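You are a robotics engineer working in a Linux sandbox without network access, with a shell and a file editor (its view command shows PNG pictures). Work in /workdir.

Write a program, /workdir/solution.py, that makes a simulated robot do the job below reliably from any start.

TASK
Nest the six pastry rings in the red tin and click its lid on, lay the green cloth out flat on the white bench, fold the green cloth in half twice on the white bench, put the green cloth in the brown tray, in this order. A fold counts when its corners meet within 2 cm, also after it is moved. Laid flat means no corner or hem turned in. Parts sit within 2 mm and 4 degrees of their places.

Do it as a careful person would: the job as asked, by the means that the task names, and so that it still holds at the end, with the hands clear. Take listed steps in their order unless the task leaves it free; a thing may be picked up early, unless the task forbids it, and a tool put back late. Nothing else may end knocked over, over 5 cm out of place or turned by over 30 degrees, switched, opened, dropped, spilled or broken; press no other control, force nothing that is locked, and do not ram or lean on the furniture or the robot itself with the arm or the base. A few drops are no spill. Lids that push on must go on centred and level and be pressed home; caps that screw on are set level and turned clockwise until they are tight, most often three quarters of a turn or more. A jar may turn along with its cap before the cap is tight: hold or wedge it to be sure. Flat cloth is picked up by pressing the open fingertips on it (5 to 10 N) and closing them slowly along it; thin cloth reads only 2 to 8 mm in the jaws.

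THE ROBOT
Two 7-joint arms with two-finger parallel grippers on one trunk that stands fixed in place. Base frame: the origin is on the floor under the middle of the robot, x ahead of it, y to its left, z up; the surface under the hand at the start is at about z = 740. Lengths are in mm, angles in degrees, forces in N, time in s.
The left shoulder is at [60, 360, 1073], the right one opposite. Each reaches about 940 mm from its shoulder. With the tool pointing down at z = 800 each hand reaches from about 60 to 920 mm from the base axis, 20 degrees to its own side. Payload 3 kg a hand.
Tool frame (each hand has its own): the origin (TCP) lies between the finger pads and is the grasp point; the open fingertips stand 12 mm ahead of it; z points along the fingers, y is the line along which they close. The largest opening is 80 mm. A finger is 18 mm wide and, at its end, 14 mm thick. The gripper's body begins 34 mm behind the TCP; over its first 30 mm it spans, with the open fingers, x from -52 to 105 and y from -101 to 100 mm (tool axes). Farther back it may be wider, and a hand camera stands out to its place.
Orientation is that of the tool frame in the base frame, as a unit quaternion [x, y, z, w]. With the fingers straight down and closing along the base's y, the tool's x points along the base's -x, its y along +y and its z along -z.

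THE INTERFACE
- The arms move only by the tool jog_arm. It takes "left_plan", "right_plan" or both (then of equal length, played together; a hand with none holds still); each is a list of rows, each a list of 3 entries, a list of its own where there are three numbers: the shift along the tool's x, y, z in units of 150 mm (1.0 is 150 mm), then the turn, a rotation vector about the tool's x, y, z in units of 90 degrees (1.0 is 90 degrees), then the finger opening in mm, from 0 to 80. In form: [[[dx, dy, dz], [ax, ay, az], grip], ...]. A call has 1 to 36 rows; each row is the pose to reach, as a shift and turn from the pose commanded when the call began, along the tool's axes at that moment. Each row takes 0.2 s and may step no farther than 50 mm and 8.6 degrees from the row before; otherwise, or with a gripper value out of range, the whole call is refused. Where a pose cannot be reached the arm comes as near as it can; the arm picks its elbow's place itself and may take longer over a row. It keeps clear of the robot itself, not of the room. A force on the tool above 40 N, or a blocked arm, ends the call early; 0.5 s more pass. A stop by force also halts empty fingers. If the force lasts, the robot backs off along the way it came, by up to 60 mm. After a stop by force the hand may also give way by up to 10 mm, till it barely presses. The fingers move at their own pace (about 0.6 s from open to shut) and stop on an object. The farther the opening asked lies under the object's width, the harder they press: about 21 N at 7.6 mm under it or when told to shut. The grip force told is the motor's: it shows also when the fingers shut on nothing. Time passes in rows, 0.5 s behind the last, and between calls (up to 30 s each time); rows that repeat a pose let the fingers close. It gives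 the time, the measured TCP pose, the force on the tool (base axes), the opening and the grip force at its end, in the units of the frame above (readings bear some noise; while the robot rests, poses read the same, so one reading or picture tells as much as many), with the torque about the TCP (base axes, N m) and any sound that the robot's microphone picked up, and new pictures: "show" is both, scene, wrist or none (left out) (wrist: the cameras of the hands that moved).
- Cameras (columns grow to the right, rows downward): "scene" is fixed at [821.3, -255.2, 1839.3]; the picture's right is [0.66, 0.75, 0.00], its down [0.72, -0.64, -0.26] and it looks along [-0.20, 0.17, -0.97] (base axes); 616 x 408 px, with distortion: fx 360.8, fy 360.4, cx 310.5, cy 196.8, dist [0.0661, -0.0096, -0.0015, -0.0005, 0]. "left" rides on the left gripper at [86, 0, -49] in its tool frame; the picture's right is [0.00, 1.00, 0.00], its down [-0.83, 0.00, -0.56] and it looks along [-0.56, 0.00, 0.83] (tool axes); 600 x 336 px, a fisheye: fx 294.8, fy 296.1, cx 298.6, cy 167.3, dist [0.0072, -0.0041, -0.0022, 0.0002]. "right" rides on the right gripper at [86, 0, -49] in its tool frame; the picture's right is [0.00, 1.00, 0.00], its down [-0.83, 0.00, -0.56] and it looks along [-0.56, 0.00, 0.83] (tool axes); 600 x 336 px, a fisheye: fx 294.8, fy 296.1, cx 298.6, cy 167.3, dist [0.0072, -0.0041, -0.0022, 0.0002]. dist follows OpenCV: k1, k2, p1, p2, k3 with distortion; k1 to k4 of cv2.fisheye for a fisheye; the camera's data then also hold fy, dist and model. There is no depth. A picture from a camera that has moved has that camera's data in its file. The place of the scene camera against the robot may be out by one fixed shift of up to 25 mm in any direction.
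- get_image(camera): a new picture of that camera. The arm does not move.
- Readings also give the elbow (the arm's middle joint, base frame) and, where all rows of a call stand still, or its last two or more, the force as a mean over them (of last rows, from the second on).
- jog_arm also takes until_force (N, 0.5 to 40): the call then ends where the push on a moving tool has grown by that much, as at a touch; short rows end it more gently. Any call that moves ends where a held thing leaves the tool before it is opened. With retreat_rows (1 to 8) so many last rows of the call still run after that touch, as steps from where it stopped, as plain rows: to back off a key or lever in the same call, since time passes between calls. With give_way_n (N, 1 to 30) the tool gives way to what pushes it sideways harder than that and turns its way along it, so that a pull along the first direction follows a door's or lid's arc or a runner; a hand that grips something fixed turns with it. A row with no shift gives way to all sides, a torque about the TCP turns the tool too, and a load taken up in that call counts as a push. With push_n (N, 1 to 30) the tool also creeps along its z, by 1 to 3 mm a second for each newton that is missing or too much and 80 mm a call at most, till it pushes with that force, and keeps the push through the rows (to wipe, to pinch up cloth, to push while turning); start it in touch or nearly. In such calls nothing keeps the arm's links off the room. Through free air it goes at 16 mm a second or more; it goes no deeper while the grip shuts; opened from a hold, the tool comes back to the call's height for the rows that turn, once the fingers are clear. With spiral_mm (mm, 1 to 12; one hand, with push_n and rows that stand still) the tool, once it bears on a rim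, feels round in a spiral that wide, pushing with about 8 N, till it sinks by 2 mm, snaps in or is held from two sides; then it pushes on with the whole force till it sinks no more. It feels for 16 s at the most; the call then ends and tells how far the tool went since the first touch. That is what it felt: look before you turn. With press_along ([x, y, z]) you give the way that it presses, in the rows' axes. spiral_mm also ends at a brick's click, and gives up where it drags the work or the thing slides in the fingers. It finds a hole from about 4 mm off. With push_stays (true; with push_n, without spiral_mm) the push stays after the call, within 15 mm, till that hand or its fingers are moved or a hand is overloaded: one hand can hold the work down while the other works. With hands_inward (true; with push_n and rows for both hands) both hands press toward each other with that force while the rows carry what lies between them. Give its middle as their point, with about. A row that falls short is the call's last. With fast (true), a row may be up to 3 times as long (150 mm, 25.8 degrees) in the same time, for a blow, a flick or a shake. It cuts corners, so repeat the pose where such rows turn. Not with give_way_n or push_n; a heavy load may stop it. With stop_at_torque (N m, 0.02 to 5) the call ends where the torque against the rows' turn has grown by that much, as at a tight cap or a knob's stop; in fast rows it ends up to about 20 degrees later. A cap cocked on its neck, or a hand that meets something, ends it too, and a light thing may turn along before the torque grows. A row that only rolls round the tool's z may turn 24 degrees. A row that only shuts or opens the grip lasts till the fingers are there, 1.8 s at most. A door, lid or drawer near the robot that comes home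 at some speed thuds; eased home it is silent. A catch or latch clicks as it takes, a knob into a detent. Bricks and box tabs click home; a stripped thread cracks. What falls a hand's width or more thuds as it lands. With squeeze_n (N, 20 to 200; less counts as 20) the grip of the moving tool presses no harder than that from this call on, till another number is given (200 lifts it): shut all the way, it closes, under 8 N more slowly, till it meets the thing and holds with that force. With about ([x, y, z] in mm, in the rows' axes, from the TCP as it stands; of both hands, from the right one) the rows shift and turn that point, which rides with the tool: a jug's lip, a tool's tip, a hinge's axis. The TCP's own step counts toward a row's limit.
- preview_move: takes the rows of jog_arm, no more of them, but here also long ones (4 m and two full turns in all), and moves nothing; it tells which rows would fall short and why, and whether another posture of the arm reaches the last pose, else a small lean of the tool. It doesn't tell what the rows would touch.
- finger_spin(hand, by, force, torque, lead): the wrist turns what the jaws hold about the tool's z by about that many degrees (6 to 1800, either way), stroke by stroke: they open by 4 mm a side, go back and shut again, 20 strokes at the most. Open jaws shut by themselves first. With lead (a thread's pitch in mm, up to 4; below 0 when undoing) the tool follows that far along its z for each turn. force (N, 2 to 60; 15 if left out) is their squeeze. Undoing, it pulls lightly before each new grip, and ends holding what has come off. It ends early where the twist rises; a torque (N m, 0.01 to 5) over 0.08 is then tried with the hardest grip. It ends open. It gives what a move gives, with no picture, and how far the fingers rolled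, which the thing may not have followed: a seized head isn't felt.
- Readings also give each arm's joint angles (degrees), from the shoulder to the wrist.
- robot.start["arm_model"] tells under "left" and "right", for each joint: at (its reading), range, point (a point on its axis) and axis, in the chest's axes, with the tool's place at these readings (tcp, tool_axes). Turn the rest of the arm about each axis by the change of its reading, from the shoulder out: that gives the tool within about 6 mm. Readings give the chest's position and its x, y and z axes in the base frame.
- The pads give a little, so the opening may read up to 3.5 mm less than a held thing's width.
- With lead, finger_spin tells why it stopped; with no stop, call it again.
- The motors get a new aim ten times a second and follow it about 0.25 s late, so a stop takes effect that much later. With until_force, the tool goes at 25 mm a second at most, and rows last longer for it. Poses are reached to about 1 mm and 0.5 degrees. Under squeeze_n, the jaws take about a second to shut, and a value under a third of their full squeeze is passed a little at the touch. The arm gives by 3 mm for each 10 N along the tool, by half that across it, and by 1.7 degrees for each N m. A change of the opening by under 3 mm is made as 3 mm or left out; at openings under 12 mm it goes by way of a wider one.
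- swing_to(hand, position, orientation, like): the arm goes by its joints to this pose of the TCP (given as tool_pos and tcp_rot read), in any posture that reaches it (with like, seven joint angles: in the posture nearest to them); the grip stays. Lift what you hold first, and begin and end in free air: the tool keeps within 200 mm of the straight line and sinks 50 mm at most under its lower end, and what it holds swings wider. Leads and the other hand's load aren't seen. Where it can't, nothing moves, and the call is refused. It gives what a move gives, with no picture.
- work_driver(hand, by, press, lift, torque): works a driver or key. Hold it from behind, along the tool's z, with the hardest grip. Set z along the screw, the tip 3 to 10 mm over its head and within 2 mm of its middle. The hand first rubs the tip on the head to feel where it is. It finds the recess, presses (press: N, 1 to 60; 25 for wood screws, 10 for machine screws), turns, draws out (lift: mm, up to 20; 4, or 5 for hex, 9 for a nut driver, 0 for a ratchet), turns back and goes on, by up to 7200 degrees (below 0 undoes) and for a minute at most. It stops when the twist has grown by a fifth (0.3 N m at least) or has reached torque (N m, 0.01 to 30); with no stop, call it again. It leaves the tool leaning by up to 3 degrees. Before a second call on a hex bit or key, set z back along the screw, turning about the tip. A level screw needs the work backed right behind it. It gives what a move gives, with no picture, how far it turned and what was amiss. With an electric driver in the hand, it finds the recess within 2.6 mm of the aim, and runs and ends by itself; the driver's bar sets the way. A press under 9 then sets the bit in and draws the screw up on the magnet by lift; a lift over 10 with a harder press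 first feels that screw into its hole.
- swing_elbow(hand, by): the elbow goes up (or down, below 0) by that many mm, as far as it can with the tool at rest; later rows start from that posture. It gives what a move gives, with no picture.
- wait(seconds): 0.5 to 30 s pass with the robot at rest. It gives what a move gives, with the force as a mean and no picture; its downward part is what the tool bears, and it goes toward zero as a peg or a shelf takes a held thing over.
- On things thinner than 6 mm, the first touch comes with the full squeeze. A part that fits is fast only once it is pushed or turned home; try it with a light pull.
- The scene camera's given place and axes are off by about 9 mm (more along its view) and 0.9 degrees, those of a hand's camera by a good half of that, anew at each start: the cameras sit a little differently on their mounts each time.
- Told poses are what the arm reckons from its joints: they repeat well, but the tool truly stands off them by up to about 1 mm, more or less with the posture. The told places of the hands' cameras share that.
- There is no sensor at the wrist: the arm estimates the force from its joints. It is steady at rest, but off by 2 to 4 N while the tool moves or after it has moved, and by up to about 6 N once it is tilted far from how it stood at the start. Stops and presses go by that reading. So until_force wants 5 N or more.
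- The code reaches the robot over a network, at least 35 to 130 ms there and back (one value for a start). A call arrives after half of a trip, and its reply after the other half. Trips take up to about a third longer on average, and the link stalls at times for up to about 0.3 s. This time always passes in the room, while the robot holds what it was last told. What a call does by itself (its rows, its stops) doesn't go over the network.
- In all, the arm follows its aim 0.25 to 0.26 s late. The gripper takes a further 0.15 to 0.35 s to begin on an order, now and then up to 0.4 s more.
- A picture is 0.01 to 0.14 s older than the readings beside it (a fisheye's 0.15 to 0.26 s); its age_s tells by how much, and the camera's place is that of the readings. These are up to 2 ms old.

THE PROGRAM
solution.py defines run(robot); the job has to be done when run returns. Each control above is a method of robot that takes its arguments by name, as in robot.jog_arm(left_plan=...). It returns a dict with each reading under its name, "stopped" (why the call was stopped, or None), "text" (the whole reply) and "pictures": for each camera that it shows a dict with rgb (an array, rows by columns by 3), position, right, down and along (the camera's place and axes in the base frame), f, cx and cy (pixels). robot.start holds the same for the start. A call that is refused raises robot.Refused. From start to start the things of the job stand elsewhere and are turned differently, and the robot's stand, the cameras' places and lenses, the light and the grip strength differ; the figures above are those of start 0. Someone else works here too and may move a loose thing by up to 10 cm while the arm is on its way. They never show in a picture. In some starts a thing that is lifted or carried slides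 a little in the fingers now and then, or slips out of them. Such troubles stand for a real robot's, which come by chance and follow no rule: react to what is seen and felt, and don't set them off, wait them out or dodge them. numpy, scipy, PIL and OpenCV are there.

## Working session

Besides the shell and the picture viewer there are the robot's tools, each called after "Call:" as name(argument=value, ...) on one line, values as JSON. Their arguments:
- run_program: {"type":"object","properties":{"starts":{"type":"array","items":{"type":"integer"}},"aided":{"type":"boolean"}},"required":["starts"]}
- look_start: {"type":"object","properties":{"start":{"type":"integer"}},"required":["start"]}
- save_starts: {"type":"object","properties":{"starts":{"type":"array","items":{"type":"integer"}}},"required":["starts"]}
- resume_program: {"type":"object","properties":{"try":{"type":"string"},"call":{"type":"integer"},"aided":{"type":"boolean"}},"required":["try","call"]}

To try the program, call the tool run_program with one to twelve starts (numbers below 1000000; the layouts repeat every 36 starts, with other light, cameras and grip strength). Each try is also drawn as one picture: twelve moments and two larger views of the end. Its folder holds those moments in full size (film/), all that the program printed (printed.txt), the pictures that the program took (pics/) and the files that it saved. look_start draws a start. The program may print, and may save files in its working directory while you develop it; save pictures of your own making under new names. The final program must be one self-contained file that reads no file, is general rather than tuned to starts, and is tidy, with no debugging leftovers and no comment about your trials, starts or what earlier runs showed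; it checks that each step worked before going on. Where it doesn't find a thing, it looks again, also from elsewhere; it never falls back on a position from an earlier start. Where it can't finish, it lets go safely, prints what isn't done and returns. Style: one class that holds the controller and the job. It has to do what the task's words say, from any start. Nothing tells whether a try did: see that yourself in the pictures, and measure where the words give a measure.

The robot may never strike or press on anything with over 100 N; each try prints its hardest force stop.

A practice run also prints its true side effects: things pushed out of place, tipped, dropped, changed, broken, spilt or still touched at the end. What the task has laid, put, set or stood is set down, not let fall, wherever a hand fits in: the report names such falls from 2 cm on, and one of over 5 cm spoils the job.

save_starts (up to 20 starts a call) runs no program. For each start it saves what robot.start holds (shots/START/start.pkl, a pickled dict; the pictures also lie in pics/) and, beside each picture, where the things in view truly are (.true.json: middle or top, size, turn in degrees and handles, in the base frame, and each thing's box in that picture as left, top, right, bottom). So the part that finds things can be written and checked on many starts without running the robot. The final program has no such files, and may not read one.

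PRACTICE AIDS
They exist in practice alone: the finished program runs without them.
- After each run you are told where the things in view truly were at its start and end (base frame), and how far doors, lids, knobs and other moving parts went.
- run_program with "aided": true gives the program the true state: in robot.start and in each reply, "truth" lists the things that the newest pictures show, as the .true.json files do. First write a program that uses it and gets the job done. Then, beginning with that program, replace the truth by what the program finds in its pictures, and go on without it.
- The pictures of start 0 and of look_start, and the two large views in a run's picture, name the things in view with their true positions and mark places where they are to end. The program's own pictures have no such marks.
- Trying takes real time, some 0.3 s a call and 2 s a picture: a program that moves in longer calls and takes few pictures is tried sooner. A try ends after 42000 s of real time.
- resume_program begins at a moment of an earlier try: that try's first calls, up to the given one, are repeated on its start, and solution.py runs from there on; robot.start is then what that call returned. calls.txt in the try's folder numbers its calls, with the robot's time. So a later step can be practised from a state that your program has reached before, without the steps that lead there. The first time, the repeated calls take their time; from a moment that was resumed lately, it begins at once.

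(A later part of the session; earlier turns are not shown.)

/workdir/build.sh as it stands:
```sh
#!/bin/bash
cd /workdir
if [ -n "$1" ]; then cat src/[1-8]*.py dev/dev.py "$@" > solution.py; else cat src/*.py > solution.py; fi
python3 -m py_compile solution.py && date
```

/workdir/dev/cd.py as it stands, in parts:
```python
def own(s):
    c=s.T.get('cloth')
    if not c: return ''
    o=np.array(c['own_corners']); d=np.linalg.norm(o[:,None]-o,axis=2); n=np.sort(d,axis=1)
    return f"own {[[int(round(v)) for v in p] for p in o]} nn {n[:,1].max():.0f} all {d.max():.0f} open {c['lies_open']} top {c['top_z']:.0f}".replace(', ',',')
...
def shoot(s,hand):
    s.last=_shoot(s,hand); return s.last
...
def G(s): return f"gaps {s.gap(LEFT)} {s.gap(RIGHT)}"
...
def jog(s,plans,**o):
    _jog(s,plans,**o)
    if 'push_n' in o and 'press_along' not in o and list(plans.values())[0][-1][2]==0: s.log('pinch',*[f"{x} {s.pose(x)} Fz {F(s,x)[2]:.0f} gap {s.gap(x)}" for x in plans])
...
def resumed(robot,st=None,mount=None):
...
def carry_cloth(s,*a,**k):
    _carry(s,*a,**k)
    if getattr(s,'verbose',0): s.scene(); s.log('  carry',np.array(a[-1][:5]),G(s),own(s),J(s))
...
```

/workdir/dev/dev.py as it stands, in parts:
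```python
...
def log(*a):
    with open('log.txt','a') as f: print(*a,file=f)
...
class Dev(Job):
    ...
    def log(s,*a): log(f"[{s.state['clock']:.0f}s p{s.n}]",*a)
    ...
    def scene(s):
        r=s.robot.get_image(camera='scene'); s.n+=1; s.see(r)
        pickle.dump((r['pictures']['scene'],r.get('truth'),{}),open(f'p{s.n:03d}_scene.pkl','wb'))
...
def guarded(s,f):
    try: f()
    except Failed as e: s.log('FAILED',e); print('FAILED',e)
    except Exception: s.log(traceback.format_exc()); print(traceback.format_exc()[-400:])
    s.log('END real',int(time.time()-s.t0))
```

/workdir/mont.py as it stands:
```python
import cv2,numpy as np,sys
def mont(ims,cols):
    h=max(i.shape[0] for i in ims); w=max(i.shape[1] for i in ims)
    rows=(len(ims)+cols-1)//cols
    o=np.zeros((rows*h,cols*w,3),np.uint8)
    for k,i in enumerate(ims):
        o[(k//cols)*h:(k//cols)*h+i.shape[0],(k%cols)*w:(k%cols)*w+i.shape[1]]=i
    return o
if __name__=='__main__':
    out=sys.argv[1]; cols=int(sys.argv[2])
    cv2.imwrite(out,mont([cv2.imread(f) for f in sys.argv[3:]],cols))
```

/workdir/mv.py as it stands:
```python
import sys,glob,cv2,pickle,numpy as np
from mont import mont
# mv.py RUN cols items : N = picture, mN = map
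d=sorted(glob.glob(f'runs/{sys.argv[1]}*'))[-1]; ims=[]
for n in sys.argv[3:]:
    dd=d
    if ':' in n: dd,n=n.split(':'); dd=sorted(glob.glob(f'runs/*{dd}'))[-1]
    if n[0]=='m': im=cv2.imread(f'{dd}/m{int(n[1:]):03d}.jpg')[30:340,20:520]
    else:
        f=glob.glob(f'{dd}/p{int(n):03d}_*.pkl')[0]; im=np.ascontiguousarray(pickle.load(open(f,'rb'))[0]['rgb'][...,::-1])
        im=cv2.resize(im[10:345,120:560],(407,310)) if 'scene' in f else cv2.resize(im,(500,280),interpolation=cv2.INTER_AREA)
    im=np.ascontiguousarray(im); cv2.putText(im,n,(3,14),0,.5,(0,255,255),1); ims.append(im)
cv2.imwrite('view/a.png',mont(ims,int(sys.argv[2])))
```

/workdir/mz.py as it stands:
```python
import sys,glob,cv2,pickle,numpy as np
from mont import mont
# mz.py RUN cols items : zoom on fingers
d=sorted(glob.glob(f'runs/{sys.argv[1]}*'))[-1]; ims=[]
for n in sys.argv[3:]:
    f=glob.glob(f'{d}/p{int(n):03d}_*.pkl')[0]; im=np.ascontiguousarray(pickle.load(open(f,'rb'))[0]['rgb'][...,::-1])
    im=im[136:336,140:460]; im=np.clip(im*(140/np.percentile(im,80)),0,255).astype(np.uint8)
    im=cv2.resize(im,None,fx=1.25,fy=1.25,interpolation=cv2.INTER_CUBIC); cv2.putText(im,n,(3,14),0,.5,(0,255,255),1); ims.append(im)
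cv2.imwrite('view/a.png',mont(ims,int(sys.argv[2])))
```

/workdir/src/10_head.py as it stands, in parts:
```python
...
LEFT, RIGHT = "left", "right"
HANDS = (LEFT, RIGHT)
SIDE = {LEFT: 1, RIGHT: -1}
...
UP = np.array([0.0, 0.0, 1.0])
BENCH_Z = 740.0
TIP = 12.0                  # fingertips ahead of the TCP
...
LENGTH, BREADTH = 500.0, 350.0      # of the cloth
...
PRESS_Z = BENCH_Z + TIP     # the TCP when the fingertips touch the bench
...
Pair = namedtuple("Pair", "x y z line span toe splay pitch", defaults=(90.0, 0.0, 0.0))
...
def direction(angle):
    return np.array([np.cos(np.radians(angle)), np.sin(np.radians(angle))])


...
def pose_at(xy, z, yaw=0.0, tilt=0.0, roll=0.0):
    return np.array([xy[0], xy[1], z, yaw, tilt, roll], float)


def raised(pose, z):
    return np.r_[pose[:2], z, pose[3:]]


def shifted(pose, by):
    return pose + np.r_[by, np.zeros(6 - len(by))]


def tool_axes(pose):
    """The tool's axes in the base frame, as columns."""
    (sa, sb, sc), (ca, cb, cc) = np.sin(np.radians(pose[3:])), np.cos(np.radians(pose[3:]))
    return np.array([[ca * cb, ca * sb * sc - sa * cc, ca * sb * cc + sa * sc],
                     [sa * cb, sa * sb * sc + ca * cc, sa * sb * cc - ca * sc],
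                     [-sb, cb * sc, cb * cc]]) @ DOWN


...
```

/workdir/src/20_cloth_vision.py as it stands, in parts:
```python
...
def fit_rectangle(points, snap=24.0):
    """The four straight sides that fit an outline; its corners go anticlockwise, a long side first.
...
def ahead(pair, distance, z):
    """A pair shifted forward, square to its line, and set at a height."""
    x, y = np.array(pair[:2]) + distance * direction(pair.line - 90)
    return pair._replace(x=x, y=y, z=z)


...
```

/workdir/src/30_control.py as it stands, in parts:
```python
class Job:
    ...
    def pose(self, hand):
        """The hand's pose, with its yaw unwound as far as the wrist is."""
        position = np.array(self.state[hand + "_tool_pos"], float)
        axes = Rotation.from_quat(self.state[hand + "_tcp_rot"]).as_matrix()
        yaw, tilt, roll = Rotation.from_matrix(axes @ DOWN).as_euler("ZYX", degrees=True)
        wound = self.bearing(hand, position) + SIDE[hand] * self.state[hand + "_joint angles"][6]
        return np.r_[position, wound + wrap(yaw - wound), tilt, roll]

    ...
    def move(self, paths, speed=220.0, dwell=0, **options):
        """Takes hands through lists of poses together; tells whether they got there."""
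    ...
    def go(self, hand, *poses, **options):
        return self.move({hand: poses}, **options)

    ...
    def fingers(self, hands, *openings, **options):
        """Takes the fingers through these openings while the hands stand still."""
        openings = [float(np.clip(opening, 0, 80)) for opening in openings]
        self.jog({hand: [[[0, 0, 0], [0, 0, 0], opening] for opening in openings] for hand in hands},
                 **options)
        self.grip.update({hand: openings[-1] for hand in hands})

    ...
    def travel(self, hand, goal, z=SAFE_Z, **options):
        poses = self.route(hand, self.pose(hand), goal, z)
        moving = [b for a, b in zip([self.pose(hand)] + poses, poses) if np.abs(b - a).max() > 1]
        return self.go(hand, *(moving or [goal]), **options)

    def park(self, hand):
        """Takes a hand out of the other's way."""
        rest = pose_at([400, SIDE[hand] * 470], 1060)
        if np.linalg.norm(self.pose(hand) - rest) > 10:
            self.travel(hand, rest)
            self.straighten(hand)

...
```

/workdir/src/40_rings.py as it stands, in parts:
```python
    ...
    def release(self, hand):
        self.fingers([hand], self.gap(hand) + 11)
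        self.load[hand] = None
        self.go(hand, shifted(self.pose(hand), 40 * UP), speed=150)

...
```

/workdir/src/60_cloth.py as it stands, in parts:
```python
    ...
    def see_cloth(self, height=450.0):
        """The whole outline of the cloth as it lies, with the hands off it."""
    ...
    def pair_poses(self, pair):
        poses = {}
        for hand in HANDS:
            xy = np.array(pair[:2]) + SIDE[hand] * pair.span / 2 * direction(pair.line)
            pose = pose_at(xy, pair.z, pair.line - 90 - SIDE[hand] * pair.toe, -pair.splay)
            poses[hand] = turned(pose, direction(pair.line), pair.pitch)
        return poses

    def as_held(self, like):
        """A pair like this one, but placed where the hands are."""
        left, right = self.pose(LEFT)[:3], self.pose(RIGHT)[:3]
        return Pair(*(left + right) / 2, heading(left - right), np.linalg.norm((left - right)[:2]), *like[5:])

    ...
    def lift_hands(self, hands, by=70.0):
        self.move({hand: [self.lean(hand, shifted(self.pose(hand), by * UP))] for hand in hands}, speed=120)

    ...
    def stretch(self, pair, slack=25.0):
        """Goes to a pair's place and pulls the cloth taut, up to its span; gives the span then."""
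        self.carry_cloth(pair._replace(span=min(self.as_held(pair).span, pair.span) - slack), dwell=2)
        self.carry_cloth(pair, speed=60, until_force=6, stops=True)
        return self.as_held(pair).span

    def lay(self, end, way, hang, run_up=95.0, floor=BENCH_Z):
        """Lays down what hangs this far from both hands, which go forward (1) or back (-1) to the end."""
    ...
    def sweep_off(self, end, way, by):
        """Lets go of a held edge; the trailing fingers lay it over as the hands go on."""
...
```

```bash
cd /workdir && grep -v 'pinch left' runs/041_start27/log.txt | cut -c1-170
```

```text
[677s p2] FORCE 4 756.1 [ 1.1 -1.4  3.2] own [[598,315,742],[414,18,741],[404,10,744],[585,316,743]] nn 13 all 361 open 0.52 top 753
  gap 59 z 756.0 F 3.5 top [6.5 6.5] bottom [4.8 5.7] p4
  gap 47 z 756.0 F 3.6 top [13.6 13.4] bottom [11.3 13. ] p6
  gap 35 z 756.0 F 3.6 top [21.4 20.7] bottom [17.5 19. ] p8
  gap 23 z 756.1 F 2.1 top [27.4 25.9] bottom [20.8 21.6] p10
  gap 16 z 755.9 F 3.4 top [32.1 29.3] bottom [20.8 21.6] p12
  gap 10 z 755.8 F 2.7 top [32.1 34.1] bottom [17.5 23.3] p14
  gap 4 z 755.8 F 3.3 top [35.3 35. ] bottom [17.5 24.2] p16
  lifted 3.7 17
  reopened [16.  21.8] [-3.6 12.3]
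   19 own [[600,318,743],[413,32,741],[403,35,745],[570,308,742]] nn 32 all 345 open 0.49 top 758
[708s p20] FORCE 7 755.6 [-2.   1.4  7.2] own [[600,318,743],[413,32,741],[403,35,745],[570,308,742]] nn 32 all 345 open 0.49 top 758
  gap 59 z 755.6 F 7.6 top [3.8 2.2] bottom [3.8 1.7] p22
  gap 47 z 755.7 F 6.4 top [9.3 7. ] bottom [10.3  7. ] p24
  gap 35 z 755.6 F 7.4 top [14.4 11.8] bottom [16.8 13.5] p26
  gap 23 z 755.7 F 7.3 top [19. 17.] bottom [19.7 17.8] p28
  gap 16 z 755.8 F 6.1 top [20.9 19.2] bottom [21.1 20.9] p30
  gap 11 z 755.8 F 6.2 top [22.3 19.2] bottom [21.1 20.9] p32
  gap 4 z 755.7 F 9.4 top [23.7 20.1] bottom [21.1 20.9] p34
  lifted 3.7 35
  reopened [-0.  0.] [-0.5  2.6]
   37 own [[601,318,743],[413,34,741],[403,34,744],[571,308,742]] nn 32 all 346 open 0.5 top 757
[738s p38] FORCE 15 755.6 [1.6 0.2 7.6] own [[601,318,743],[413,34,741],[403,34,744],[571,308,742]] nn 32 all 346 open 0.5 top 757
  gap 60 z 755.2 F 17.1 top [3.3 1.4] bottom [3.8 1.4] p40
  gap 48 z 755.3 F 20.3 top [9.3 6.2] bottom [10.3  6.2] p42
  gap 36 z 755.5 F 7.6 top [15.3 11.8] bottom [16.8 11.8] p44
  gap 24 z 755.4 F 14.2 top [21.8 16.6] bottom [23.3 18.9] p46
  gap 16 z 755.4 F 15.6 top [25.9 20.9] bottom [27.1 23.1] p48
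  gap 11 z 755.4 F 14.3 top [27.8 22.6] bottom [29.  24.9] p50
  gap 6 z 755.4 F 14.5 top [27.8 23.5] bottom [29.  27.1] p52
  lifted 3.5 53
  reopened [-0.5 -2.6] [4.1 0.5]
   55 own [[598,315,742],[413,33,741],[402,29,744],[572,308,743]] nn 27 all 347 open 0.5 top 757
[769s p55] END real 336
```

```bash
cd /workdir && python3 mz.py 041 4 6 8 10 12 14 16 17 19 26 28 30 35
```

```text
(no output)
```

View /workdir/view/a.png

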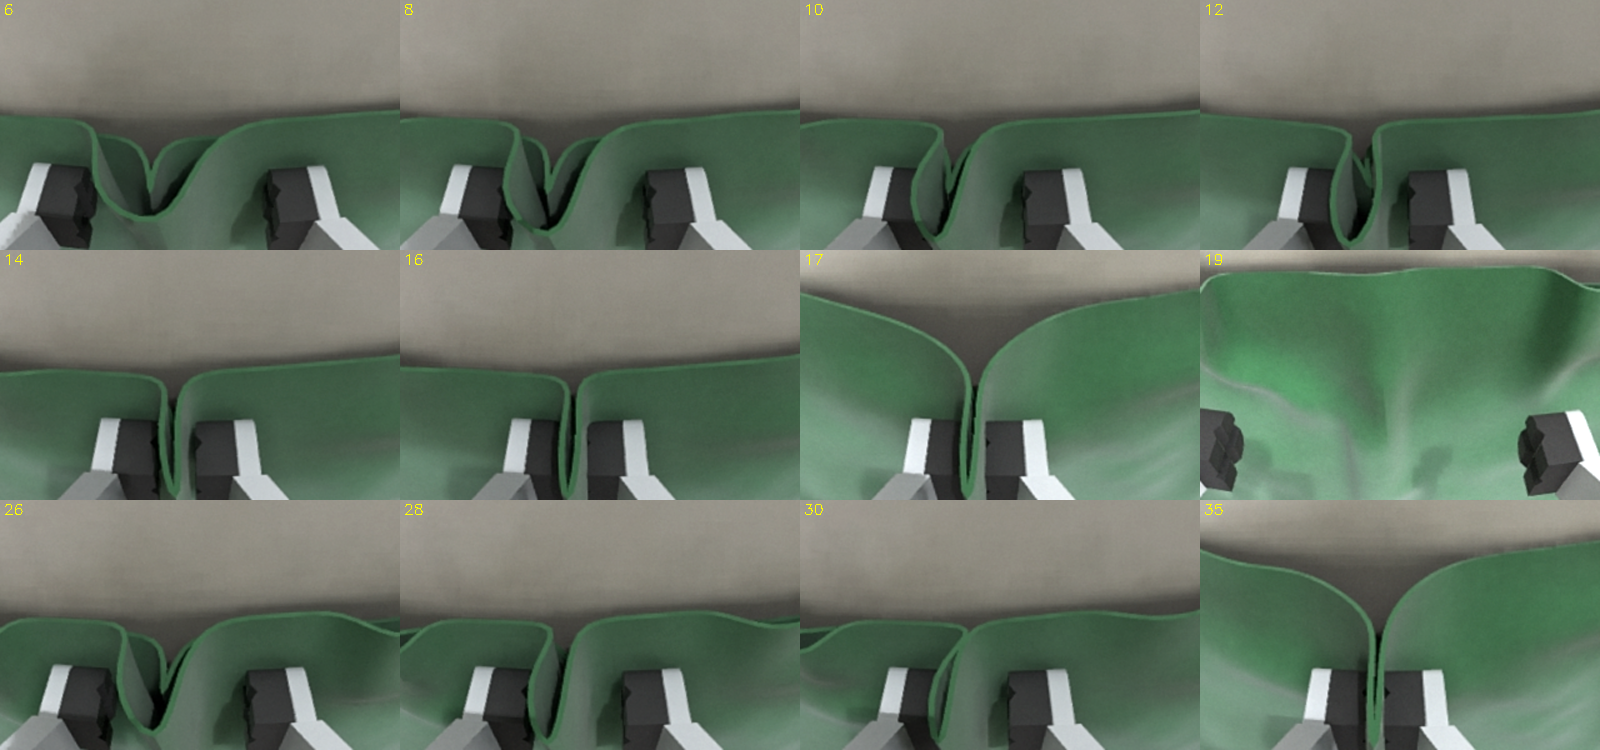

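```bash
cd /workdir
cat > dev/c4.py <<'E'
def oc(s): s.scene(); return np.array(s.T['cloth']['own_corners'])
def rel(s,tag):
    s.scene(); s.log(tag,G(s),own(s))
def exp(s):
    g=Pair(604.5,99.5,PRESS_Z,149,252.-2*19); g=ahead(g,-2,PRESS_Z); d=direction(g.line); ax=direction(59); hang=170
    P=s.pair_poses(g); op=80.; mid=36.; force=12
    o0=oc(s)
    def rep(tag):
        m=(oc(s)-o0)[:,:2]@ax*[-1,1,1,-1]; n=s.shoot(LEFT).n
        log(f'  {tag} {G(s)} z {s.pose(LEFT)[2]:.1f} top {m[[3,2]]} bottom {m[[0,1]]} p{n}')
    for h in (LEFT,RIGHT):
        s.grip[h]=op; s.travel(h,raised(shifted(P[h],SIDE[h]*70*d),880))
    s.move({h:[raised(P[h],800),raised(P[h],785)] for h in HANDS},dwell=2)
    s.move({h:[raised(P[h],PRESS_Z+12)] for h in HANDS},until_force=8); s.move({h:[raised(P[h],PRESS_Z-4)] for h in HANDS},speed=10,until_force=5)
    s.fingers(HANDS,op,op,op,op,*np.linspace(op,mid,11)[1:],mid,mid,push_n=force); rep('pressed')
    low={h:s.pose(h) for h in HANDS}; rise=(mid-4)/2
    s.move({h:[shifted(low[h],(rise+2)*UP)] for h in HANDS},speed=40,dwell=1); rep('risen')
    for gap in (28,20,12):
        for h in HANDS: s.grip[h]=float(gap)
        s.move({h:[shifted(low[h],(2+(gap-4)/2)*UP)] for h in HANDS},speed=10,dwell=1); rep('step')
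    for h in HANDS: s.grip[h]=0.
    s.move({h:[shifted(low[h],2*UP)] for h in HANDS},speed=20,dwell=3); rep('shut')
    s.verbose=1
    s.carry_cloth(g._replace(z=PRESS_Z+50),speed=80,dwell=2); rep('lift')
    h=g._replace(z=BENCH_Z+hang+45)
    s.carry_cloth(h,speed=100,dwell=2); s.shoot(LEFT)
    span=s.stretch(h._replace(span=g.span+12),slack=0)
    end=Pair(470+hang,90,0.,90.,span-2,pitch=20)
    s.lay(end,1,hang); s.shoot(LEFT)
    s.sweep_off(end,1,40); rel(s,'released')
    s.see_cloth(300)
def run(robot):
    s=resumed(robot,27); guarded(s,lambda:exp(s))
E
./build.sh dev/cd.py dev/c4.py
```

```text
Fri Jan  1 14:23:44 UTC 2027
```

Call:
resume_program(try="031_start27", call=367, aided=true)

```text
start 27: the program ran to its end; ended at 720 s after 49 calls; force stops 0; side effects: none; picture: runs/042_start27/film.png
truly, at the start (base frame, mm): red tin middle [520.0, 266.0, 750.0], turned -20.0 degrees; purple pastry ring middle [623.0, 287.0, 755.0], turned 5.0 degrees; green pastry ring middle [376.0, 263.0, 755.0], turned -68.0 degrees; yellow pastry ring middle [446.0, 399.0, 755.0], turned -130.0 degrees; orange pastry ring middle [666.0, 416.0, 755.0], turned 42.0 degrees; pink pastry ring middle [537.0, 479.0, 755.0], turned 57.0 degrees; teal pastry ring middle [602.0, 146.0, 755.0], turned 48.0 degrees; red tin lid middle [747.0, 204.0, 764.0], turned -171.0 degrees; green cloth middle [585.0, -75.0, 760.0], its own corners [[497.0, 20.0, 741.0], [618.0, -23.0, 741.0], [642.0, -65.0, 760.0], [501.0, -171.0, 742.0]], 22% lying open; white bench top [660.0, -10.0, 740.0], turned -90.0 degrees; shift tray top [520.0, -410.0, 744.0], turned -90.0 degrees; brown tray middle [520.0, -410.0, 755.0], turned -90.0 degrees
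truly, at the end (base frame, mm): red tin middle [523.0, 465.0, 750.0], turned -26.0 degrees; red tin lid middle [523.0, 465.0, 774.0], turned -176.0 degrees; green cloth middle [567.0, 92.0, 744.0], its own corners [[460.0, 190.0, 741.0], [484.0, 209.0, 741.0], [483.0, 216.0, 745.0], [494.0, 216.0, 742.0]], 27% lying open; white bench top [660.0, -10.0, 740.0], turned -90.0 degrees; shift tray top [520.0, -410.0, 744.0], turned -90.0 degrees
```

```bash
cd /workdir && grep -v 'pinch left' runs/042_start27/log.txt | cut -c1-170; python3 mz.py 042 4 3 5 7 9 11 13 16 18
```

```text
  pressed gaps 36.1 35.2 z 755.6 top [22.  21.3] bottom [20.2 19.9] p4
  risen gaps 35.6 35.0 z 768.6 top [20.9 20.4] bottom [19.2 19.9] p6
  step gaps 27.7 27.9 z 769.7 top [20.9 20.4] bottom [19.2 19.9] p8
  step gaps 19.8 20.0 z 766.3 top [20.9 20.4] bottom [19.2 19.9] p10
  step gaps 11.7 12.1 z 761.2 top [22.8 22.1] bottom [19.2 19.9] p12
  shut gaps 3.5 3.5 z 759.3 top [32.6 26.2] bottom [19.7 20.4] p14
[692s p15]   carry [603.5  97.8 802.  149.  214. ] gaps 3.5 3.5 own [[591,285,743],[430,47,741],[424,46,745],[567,277,742]] nn 25 all 292 open 0.4 top 808 [1,23,20,136,-2
  lift gaps 3.5 3.5 z 800.3 top [42.7 41.2] bottom [29.3 33.1] p17
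[695s p18]   carry [603.5  97.8 955.  149.  214. ] gaps 3.5 3.5 own [[519,155,763],[501,160,788],[487,150,789],[505,178,792]] nn 31 all 42 open 0.05 top 963 [-5,1,29,136,
[697s p20]   carry [603.5  97.8 955.  149.  214.9] gaps 3.5 3.5 own [[519,156,763],[500,160,789],[486,150,790],[504,178,793]] nn 32 all 43 open 0.06 top 963 [-5,0,29,136,
[698s p21]   carry [603.5  97.8 955.  149.  226. ] gaps 3.5 3.5 own [[519,157,763],[500,160,788],[486,151,790],[504,179,793]] nn 32 all 43 open 0.05 top 963 [-4,0,29,137,
[698s p21] stretch 216 gaps 3.5 3.5 F [2.  0.8 0. ] [-2.3  1.2  0.4]
[702s p22]   carry [375.   90.  955.   90.  213.9] gaps 3.5 3.5 own [[387,192,763],[380,211,789],[365,219,790],[397,216,794]] nn 33 all 44 open 0.05 top 964 [8,-24,20,161
[706s p23]   carry [640.   90.  762.   90.  213.9] gaps 3.7 3.5 own [[460,191,741],[484,210,741],[483,216,745],[494,216,742]] nn 31 all 42 open 0.25 top 771 [2,46,14,95,-
[706s p23] lay gaps 3.7 3.5 [639.3 195.4 763.2 -90.1   0.1 -20. ] [639.2 -19.4 761.1  89.6   0.2  19.9]
[712s p25] released gaps 25.7 25.5 own [[460,190,741],[484,209,741],[483,216,745],[494,216,742]] nn 31 all 43 open 0.27 top 764
[720s p26] cloth_outline area 49 (481,-37 a90 b3) (665,-39 a84 b4) (667,220 a85 b4) (490,216 a134 b6) (461,186 a137 b9)
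      mid [567.8  89.8] ax -88 L [259.3 253.5] B [209.5 183.7] rough 19 blunt 26
      own [[460,190,741],[484,209,741],[483,216,745],[494,216,742]] nn 31 all 43 open 0.27 top 764
[720s p26] END real 194
```

View /workdir/view/a.png

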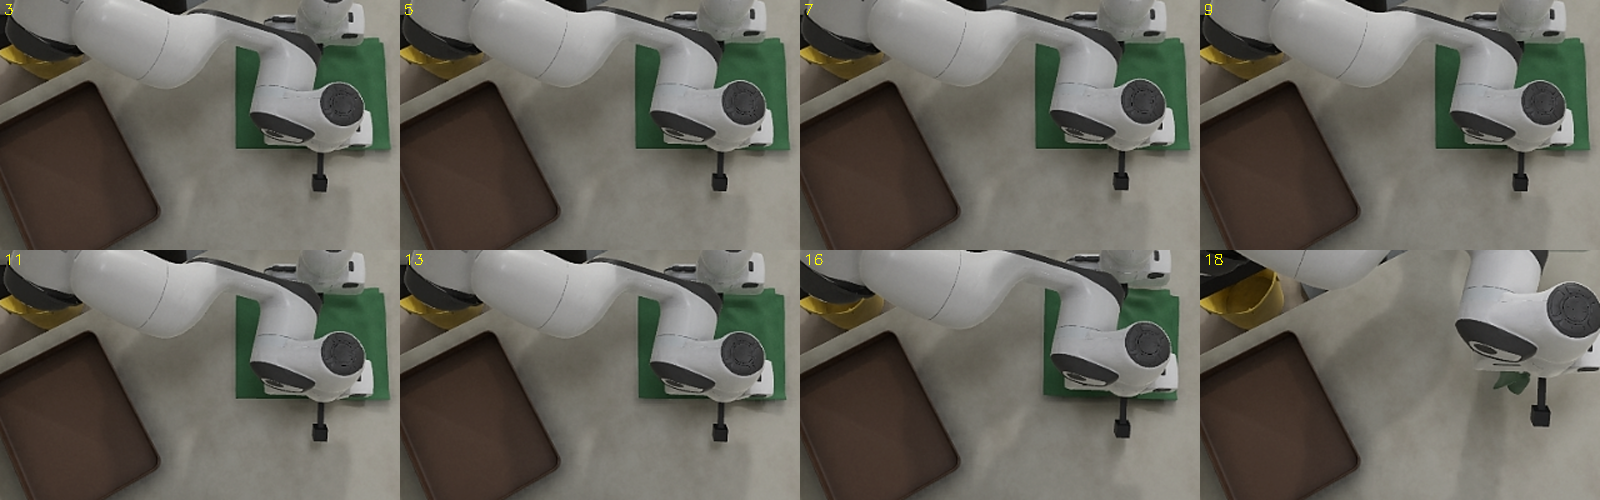

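```bash
cd /workdir && python3 mz.py 042 4 4 6 8 10 12 14 17 19
```

```text
(no output)
```

View /workdir/view/a.png

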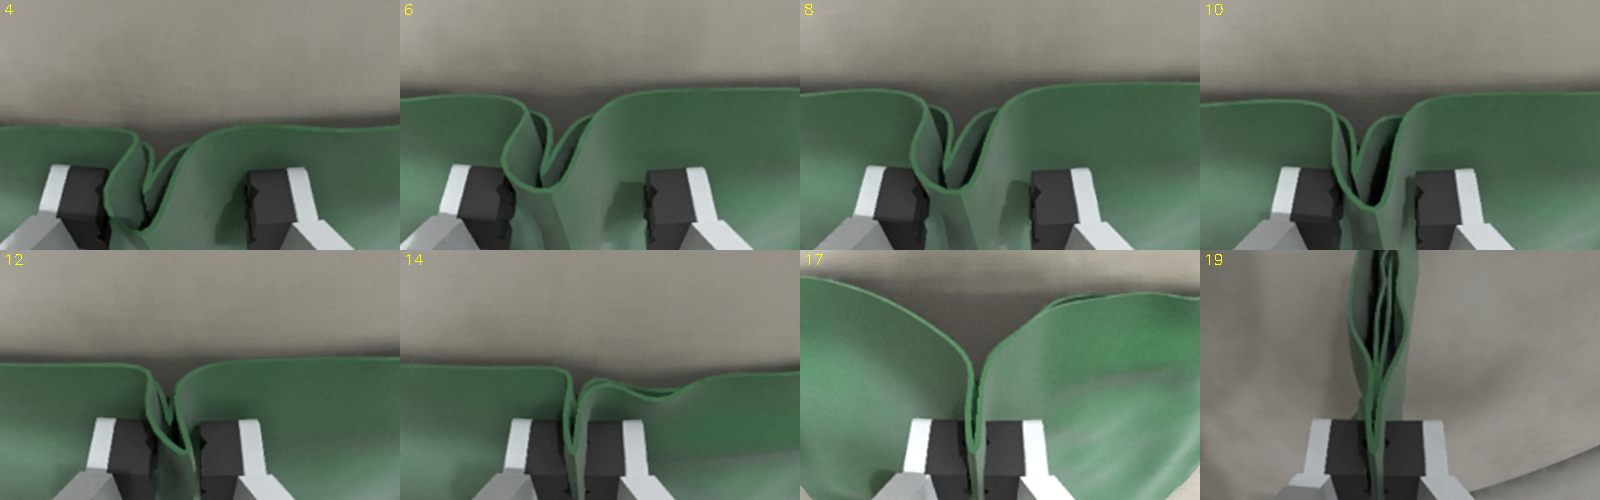

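```bash
cd /workdir
cat > dev/c4.py <<'E'
def oc(s): s.scene(); return np.array(s.T['cloth']['own_corners'])
def rel(s,tag):
    n=s.shoot(LEFT).n; s.scene(); s.log(tag,G(s),f'p{n}',own(s))
def pinned(s,way,gaps,force):
    """way: level unit vector toward the finger that stays put"""
    g0=np.mean([s.gap(h) for h in HANDS]); plans={}
    for h in HANDS:
        v=np.r_[way,0]@tool_axes(s.pose(h))
        plans[h]=[[(v*(g0-max(l,4))/300).tolist(),[0,0,0],float(o)] for o,l in zip(gaps,[g0]+list(gaps[:-1]))]
        s.grip[h]=float(gaps[-1])
    s.jog(plans,push_n=force)
def exp(s):
    s.verbose=1
    p=s.see_cloth(380)
    r=fit_rectangle(p); c=r.corners; rear=c[np.argsort(c@direction(60))[:2]]; right,left=rear[np.argsort(rear@direction(150))]
    op=72.; vA=24.; u=22.; vB=vA+op
    g=ahead(Pair(*(left+right)/2,0,90+r.axis%180,np.linalg.norm(left-right)-2*u),vA+op/2,PRESS_Z); d=direction(g.line); fw=direction(g.line-90)
    P=s.pair_poses(g)
    for h in (LEFT,RIGHT):
        s.grip[h]=op; s.travel(h,raised(shifted(P[h],SIDE[h]*70*d),880))
    s.move({h:[raised(P[h],800),raised(P[h],785)] for h in HANDS},dwell=2)
    s.move({h:[raised(P[h],PRESS_Z+12)] for h in HANDS},until_force=8); s.move({h:[raised(P[h],PRESS_Z-4)] for h in HANDS},speed=10,until_force=5)
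    pinned(s,fw,[op]*4+list(np.linspace(op,0,19)[1:])+[0,0,0],12); rel(s,'pinched'); s.shoot(RIGHT)
    g=s.as_held(g); hang=BREADTH-vB+TIP
    s.carry_cloth(ahead(g,15,PRESS_Z+60),speed=80,dwell=2); s.shoot(LEFT); s.shoot(RIGHT)
    s.carry_cloth(ahead(g,130,BENCH_Z+hang+45),speed=140,dwell=2); s.shoot(LEFT)
    hem=Pair(470,90,0.,90.,g.span)
    s.carry_cloth(ahead(hem,-95,BENCH_Z+hang+45),speed=180,dwell=4)
    s.carry_cloth(ahead(hem,-95,BENCH_Z+hang+24),ahead(hem,55,BENCH_Z+hang-42),ahead(hem,160,BENCH_Z+hang-150),speed=120,dwell=1)
    s.carry_cloth(ahead(hem,115,BENCH_Z+95),speed=100,dwell=2); s.shoot(LEFT); s.shoot(RIGHT)
    o=oc(s); tip=o[[0,3],:2].mean(axis=0)
    end=Pair(tip[0]+vB-2,tip[1]-u-g.span/2,0.,90.,g.span); s.log('end',end)
    s.carry_cloth(ahead(end,-22,PRESS_Z+50)._replace(pitch=15),speed=60,dwell=1); s.shoot(LEFT)
    s.carry_cloth(ahead(end,0,PRESS_Z+20)._replace(pitch=5),speed=40,dwell=1); s.shoot(LEFT)
    P=s.pair_poses(end)
    s.move({h:[raised(P[h],PRESS_Z+14)] for h in HANDS},speed=40)
    s.move({h:[raised(P[h],PRESS_Z)] for h in HANDS},speed=10,until_force=5); rel(s,f'down {s.pose(LEFT)}')
    pinned(s,direction(0),[0,0,*np.linspace(14,44,9),44,44],6); rel(s,f'half {s.pose(LEFT)}')
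    pinned(s,direction(0),[*np.linspace(48,80,9),80,80],6); rel(s,f'open {s.pose(LEFT)}'); s.shoot(RIGHT)
    s.lift_hands(HANDS); rel(s,'released')
    s.move({h:[shifted(s.pose(h),[0,SIDE[h]*60])] for h in HANDS}); s.cloth=np.array([560,90.])
    s.see_cloth(300)
def run(robot):
    s=resumed(robot,27); guarded(s,lambda:exp(s))
E
./build.sh dev/cd.py dev/c4.py
```

```text
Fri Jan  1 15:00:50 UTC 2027
```

Call:
resume_program(try="031_start27", call=367, aided=true)

```text
start 27: the program ran to its end; ended at 733 s after 56 calls; force stops 0; side effects: none; picture: runs/043_start27/film.png
truly, at the start (base frame, mm): red tin middle [520.0, 266.0, 750.0], turned -20.0 degrees; purple pastry ring middle [623.0, 287.0, 755.0], turned 5.0 degrees; green pastry ring middle [376.0, 263.0, 755.0], turned -68.0 degrees; yellow pastry ring middle [446.0, 399.0, 755.0], turned -130.0 degrees; orange pastry ring middle [666.0, 416.0, 755.0], turned 42.0 degrees; pink pastry ring middle [537.0, 479.0, 755.0], turned 57.0 degrees; teal pastry ring middle [602.0, 146.0, 755.0], turned 48.0 degrees; red tin lid middle [747.0, 204.0, 764.0], turned -171.0 degrees; green cloth middle [585.0, -75.0, 760.0], its own corners [[497.0, 20.0, 741.0], [618.0, -23.0, 741.0], [642.0, -65.0, 760.0], [501.0, -171.0, 742.0]], 22% lying open; white bench top [660.0, -10.0, 740.0], turned -90.0 degrees; shift tray top [520.0, -410.0, 744.0], turned -90.0 degrees; brown tray middle [520.0, -410.0, 755.0], turned -90.0 degrees
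truly, at the end (base frame, mm): red tin middle [523.0, 465.0, 750.0], turned -26.0 degrees; red tin lid middle [523.0, 465.0, 774.0], turned -176.0 degrees; green cloth middle [487.0, 91.0, 747.0], its own corners [[399.0, 208.0, 741.0], [457.0, 199.0, 744.0], [406.0, 201.0, 746.0], [418.0, 221.0, 741.0]], 25% lying open; white bench top [660.0, -10.0, 740.0], turned -90.0 degrees; shift tray top [520.0, -410.0, 744.0], turned -90.0 degrees
```

```bash
cd /workdir && tail -n +7 runs/043_start27/log.txt | cut -c1-160;  ls runs/043_start27/*left.pkl | xargs -n1 basename | tr '\n' ' '
```

```text
[688s p3] pinch left [471.2  77.1 755.6 -31.3  -0.4  -0.1] Fz 11 gap 11.9 right [650.3 -28.1 754.7 148.8  -0.1   0.1] Fz 12 gap 4.4
[688s p5] pinched gaps 11.9 4.4 p4 own [[598,310,742],[443,64,741],[437,63,742],[584,310,743]] nn 14 all 295 open 0.42 top 769
[690s p7]   carry [568.3  37.4 812.  149.6 207.7] gaps 4.2 4.2 own [[598,311,742],[458,93,769],[449,86,778],[584,311,744]] nn 15 all 272 open 0.38 top 823 [1,23
[694s p10]   carry [ 626.6  136.6 1051.   149.6  207.7] gaps 4.2 4.2 own [[537,192,758],[516,190,1012],[507,182,1021],[532,212,771]] nn 24 all 265 open 0.06 top
[698s p12]   carry [ 375.    90.  1051.    90.   207.7] gaps 4.2 4.2 own [[369,200,757],[366,213,1011],[355,217,1019],[382,214,770]] nn 23 all 263 open 0.05 top
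[702s p13]   carry [630.   90.  856.   90.  207.7] gaps 4.2 4.2 own [[406,199,742],[620,212,817],[610,216,826],[423,212,741]] nn 21 all 227 open 0.33 top 871 [-
[704s p14]   carry [585.   90.  835.   90.  207.7] gaps 4.2 4.2 own [[406,199,742],[575,213,797],[565,217,805],[422,212,741]] nn 21 all 178 open 0.29 top 851 [-
[704s p17] end Pair(x=np.float64(508.0), y=np.float64(79.64451145943227), z=0.0, line=90.0, span=np.float64(207.71097708113547), toe=90.0, splay=0.0, pitch=0.0)
[707s p18]   carry [486.   79.6 802.   90.  207.7] gaps 4.2 4.2 own [[406,199,742],[468,203,765],[461,207,773],[422,212,741]] nn 21 all 66 open 0.24 top 815 [-5
[710s p20]   carry [508.   79.6 772.   90.  207.7] gaps 3.7 4.2 own [[409,202,741],[481,203,750],[477,204,760],[425,215,741]] nn 21 all 73 open 0.24 top 787 [0,
[712s p23] down [508.1 182.5 765.3 -90.2  -0.4   0.2] gaps 3.7 4.2 p22 own [[413,207,741],[481,203,745],[478,202,754],[430,220,741]] nn 21 all 68 open 0.24 top 
[716s p25] half [489.4 184.1 757.3 -90.2   0.2   0.4] gaps 43.8 44.0 p24 own [[408,207,741],[466,198,743],[442,202,744],[426,221,742]] nn 24 all 59 open 0.24 to
[720s p27] open [471.3 183.5 757.  -89.9   0.4   0.4] gaps 79.4 79.6 p26 own [[398,207,741],[458,198,744],[406,201,743],[418,221,742]] nn 46 all 61 open 0.25 to
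[722s p30] released gaps 79.4 79.9 p29 own [[399,208,741],[457,199,744],[406,201,746],[418,221,741]] nn 45 all 59 open 0.25 top 775
[730s p31] cloth_outline area 41 (402,-27 a101 b5) (562,-42 a87 b4) (569,222 a85 b4) (400,210 a99 b4)
      mid [483.4  90.9] ax 89 L [236.4 264.2] B [160.9 169.5] rough 9 blunt 5
      own [[399,208,741],[457,199,744],[406,201,746],[418,221,741]] nn 45 all 59 open 0.25 top 775
[732s p32] cloth_outline area 44 (397,-22 a113 b3) (562,-42 a86 b3) (569,221 a85 b3) (398,209 a110 b3)
      mid [481.8  90.8] ax 89 L [254.1 263.6] B [164.6 172.1] rough 9 blunt 14
      own [[399,208,741],[457,199,744],[406,201,746],[418,221,741]] nn 45 all 59 open 0.25 top 775
[732s p32] END real 439
p004_left.pkl p008_left.pkl p011_left.pkl p015_left.pkl p019_left.pkl p021_left.pkl p022_left.pkl p024_left.pkl p026_left.pkl p029_left.pkl 
```

```bash
cd /workdir && python3 mv.py 043 3 4 8 11 15 19 21 22 24 29
```

```text
(no output)
```

View /workdir/view/a.png

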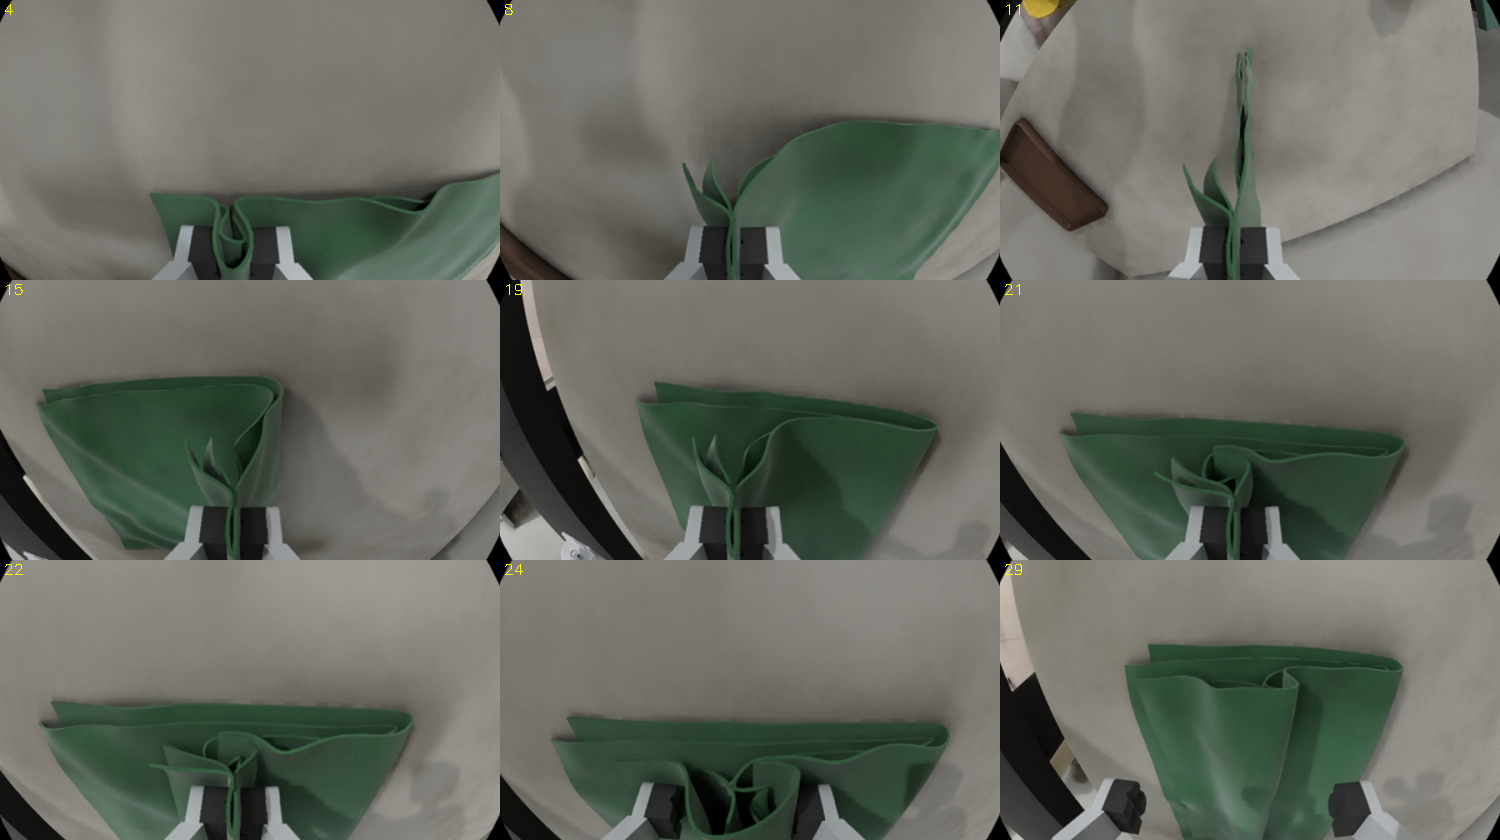

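```bash
cd /workdir
python3 mz.py 035 3 4 5 6 7 8 9 15 16 17
```

```text
(no output)
```

View /workdir/view/a.png

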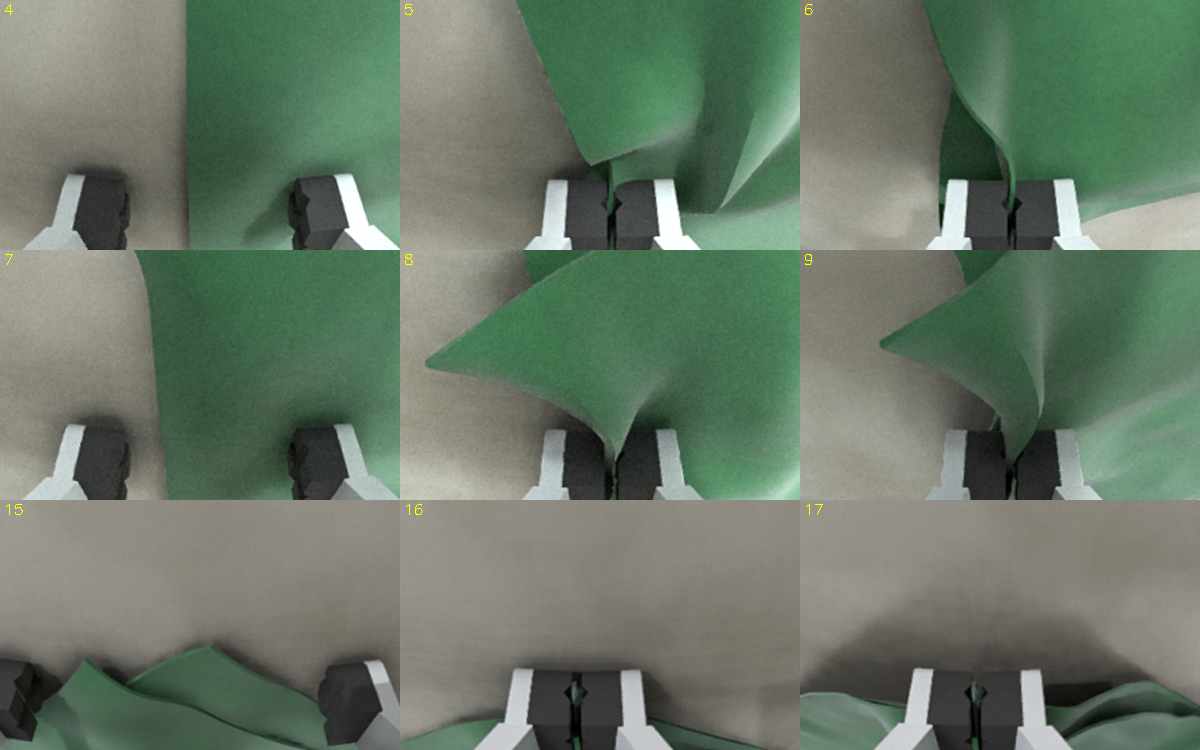

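```bash
cd /workdir && cat > dev/c4.py <<'E'
def oc(s): s.scene(); return np.array(s.T['cloth']['own_corners'])
def pinned(s,hands,way,gaps,force):
    """way: level unit vector toward the finger that stays put"""
    plans={}
    for h in hands:
        g0=s.gap(h); v=np.r_[way,0]@tool_axes(s.pose(h))
        plans[h]=[[(v*(g0-max(l,4))/300).tolist(),[0,0,0],float(o)] for o,l in zip(gaps,[g0]+list(gaps[:-1]))]
        s.grip[h]=float(gaps[-1])
    s.jog(plans,push_n=force)
def scoop(s,tip,fw,ids,vB,op,u=24):
    d=direction(149); h=LEFT
    def rep(tag):
        o=oc(s)[ids]; n=s.shoot(h).n; p=s.pose(h)
        log(f'  {tag} gap {s.gap(h)} z {p[2]:.1f} p{n} bottom/top (v,u,z)',[[round((q[:2]-tip)@fw),round(-(q[:2]-tip)@d),round(q[2])] for q in o])
    a=pose_at(tip-u*d+(vB-op/2)*fw,PRESS_Z,-31); s.grip[h]=op
    s.travel(h,raised(a,785),z=800,dwell=2)
    s.go(h,raised(a,PRESS_Z+12),until_force=8); s.go(h,raised(a,PRESS_Z-4),speed=10,until_force=5)
    s.fingers([h],op,op,op,op,push_n=8); rep('down')
    for g in (vB-12,vB-22,0):
        pinned(s,[h],fw,[*np.linspace(s.gap(h),g,2+int((s.gap(h)-g)/4))[1:],g,g],8); rep('close')
    p=s.pose(h); s.go(h,shifted(p,np.r_[10*fw,55]),speed=80,dwell=2); rep('lifted')
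    s.go(h,shifted(p,np.r_[0,0,5]),speed=60,dwell=1)
    s.grip[h]=20.; s.go(h,shifted(p,np.r_[-8*fw,5]),speed=15,dwell=2)
    s.grip[h]=40.; s.go(h,shifted(p,np.r_[-(vB+20)*fw,5]),speed=40,dwell=1); rep('swept')
    s.go(h,shifted(s.pose(h),45*UP),dwell=2); rep('free')
def exp(s):
    s.park(RIGHT); ax=direction(59)
    scoop(s,np.array([585,316.])+5.6*ax,-ax,[0,3],36,52.)
    o=oc(s)
    scoop(s,o[2,:2].astype(float),ax,[1,2],44,58.)
def run(robot):
    s=resumed(robot,27); guarded(s,lambda:exp(s))
E
./build.sh dev/cd.py dev/c4.py
```

```text
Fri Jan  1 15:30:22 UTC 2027
```

Call:
resume_program(try="031_start27", call=367, aided=true)

```text
start 27: the program ran to its end; ended at 721 s after 55 calls; force stops 0; side effects: none; picture: runs/044_start27/film.png
truly, at the start (base frame, mm): red tin middle [520.0, 266.0, 750.0], turned -20.0 degrees; purple pastry ring middle [623.0, 287.0, 755.0], turned 5.0 degrees; green pastry ring middle [376.0, 263.0, 755.0], turned -68.0 degrees; yellow pastry ring middle [446.0, 399.0, 755.0], turned -130.0 degrees; orange pastry ring middle [666.0, 416.0, 755.0], turned 42.0 degrees; pink pastry ring middle [537.0, 479.0, 755.0], turned 57.0 degrees; teal pastry ring middle [602.0, 146.0, 755.0], turned 48.0 degrees; red tin lid middle [747.0, 204.0, 764.0], turned -171.0 degrees; green cloth middle [585.0, -75.0, 760.0], its own corners [[497.0, 20.0, 741.0], [618.0, -23.0, 741.0], [642.0, -65.0, 760.0], [501.0, -171.0, 742.0]], 22% lying open; white bench top [660.0, -10.0, 740.0], turned -90.0 degrees; shift tray top [520.0, -410.0, 744.0], turned -90.0 degrees; brown tray middle [520.0, -410.0, 755.0], turned -90.0 degrees
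truly, at the end (base frame, mm): red tin middle [523.0, 465.0, 750.0], turned -26.0 degrees; red tin lid middle [523.0, 465.0, 774.0], turned -176.0 degrees; green cloth middle [593.0, 104.0, 742.0], its own corners [[584.0, 317.0, 744.0], [423.0, 32.0, 741.0], [402.0, 7.0, 742.0], [576.0, 315.0, 744.0]], 51% lying open; white bench top [660.0, -10.0, 740.0], turned -90.0 degrees; shift tray top [520.0, -410.0, 744.0], turned -90.0 degrees; brown tray middle [520.0, -410.0, 755.0], turned -90.0 degrees
```

```bash
cd /workdir && grep -v 'pinch left' runs/044_start27/log.txt | cut -c1-160; python3 mz.py 044 4 5 7 9 11 20 22 24 26 13 15 28 30
```

```text
  down gap 52.4 z 755.5 p3 bottom/top (v,u,z) [[0, 12, 743], [6, 1, 748]]
  close gap 23.3 z 755.6 p5 bottom/top (v,u,z) [[19, 23, 756], [12, 4, 762]]
  close gap 13.4 z 755.7 p7 bottom/top (v,u,z) [[32, 20, 753], [18, 6, 767]]
  close gap 3.3 z 756.0 p9 bottom/top (v,u,z) [[33, 23, 756], [30, 6, 772]]
  lifted gap 3.3 z 808.2 p11 bottom/top (v,u,z) [[43, 23, 809], [40, 5, 824]]
  swept gap 40.3 z 761.4 p13 bottom/top (v,u,z) [[-4, 8, 742], [-1, -1, 741]]
  free gap 40.3 z 806.2 p15 bottom/top (v,u,z) [[-3, 8, 748], [-1, -1, 747]]
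  down gap 58.3 z 755.5 p18 bottom/top (v,u,z) [[8, 7, 741], [0, 0, 744]]
  close gap 31.2 z 755.7 p20 bottom/top (v,u,z) [[13, 8, 741], [10, 1, 741]]
  close gap 21.1 z 755.7 p22 bottom/top (v,u,z) [[23, 9, 741], [20, 1, 746]]
  close gap 4.8 z 756.3 p24 bottom/top (v,u,z) [[41, 9, 746], [40, 4, 754]]
  lifted gap 4.6 z 808.5 p26 bottom/top (v,u,z) [[51, 9, 798], [50, 3, 807]]
  swept gap 39.8 z 762.0 p28 bottom/top (v,u,z) [[25, 6, 741], [-11, 2, 741]]
  free gap 39.8 z 807.3 p30 bottom/top (v,u,z) [[24, 7, 741], [-8, 2, 742]]
[721s p30] END real 331
```

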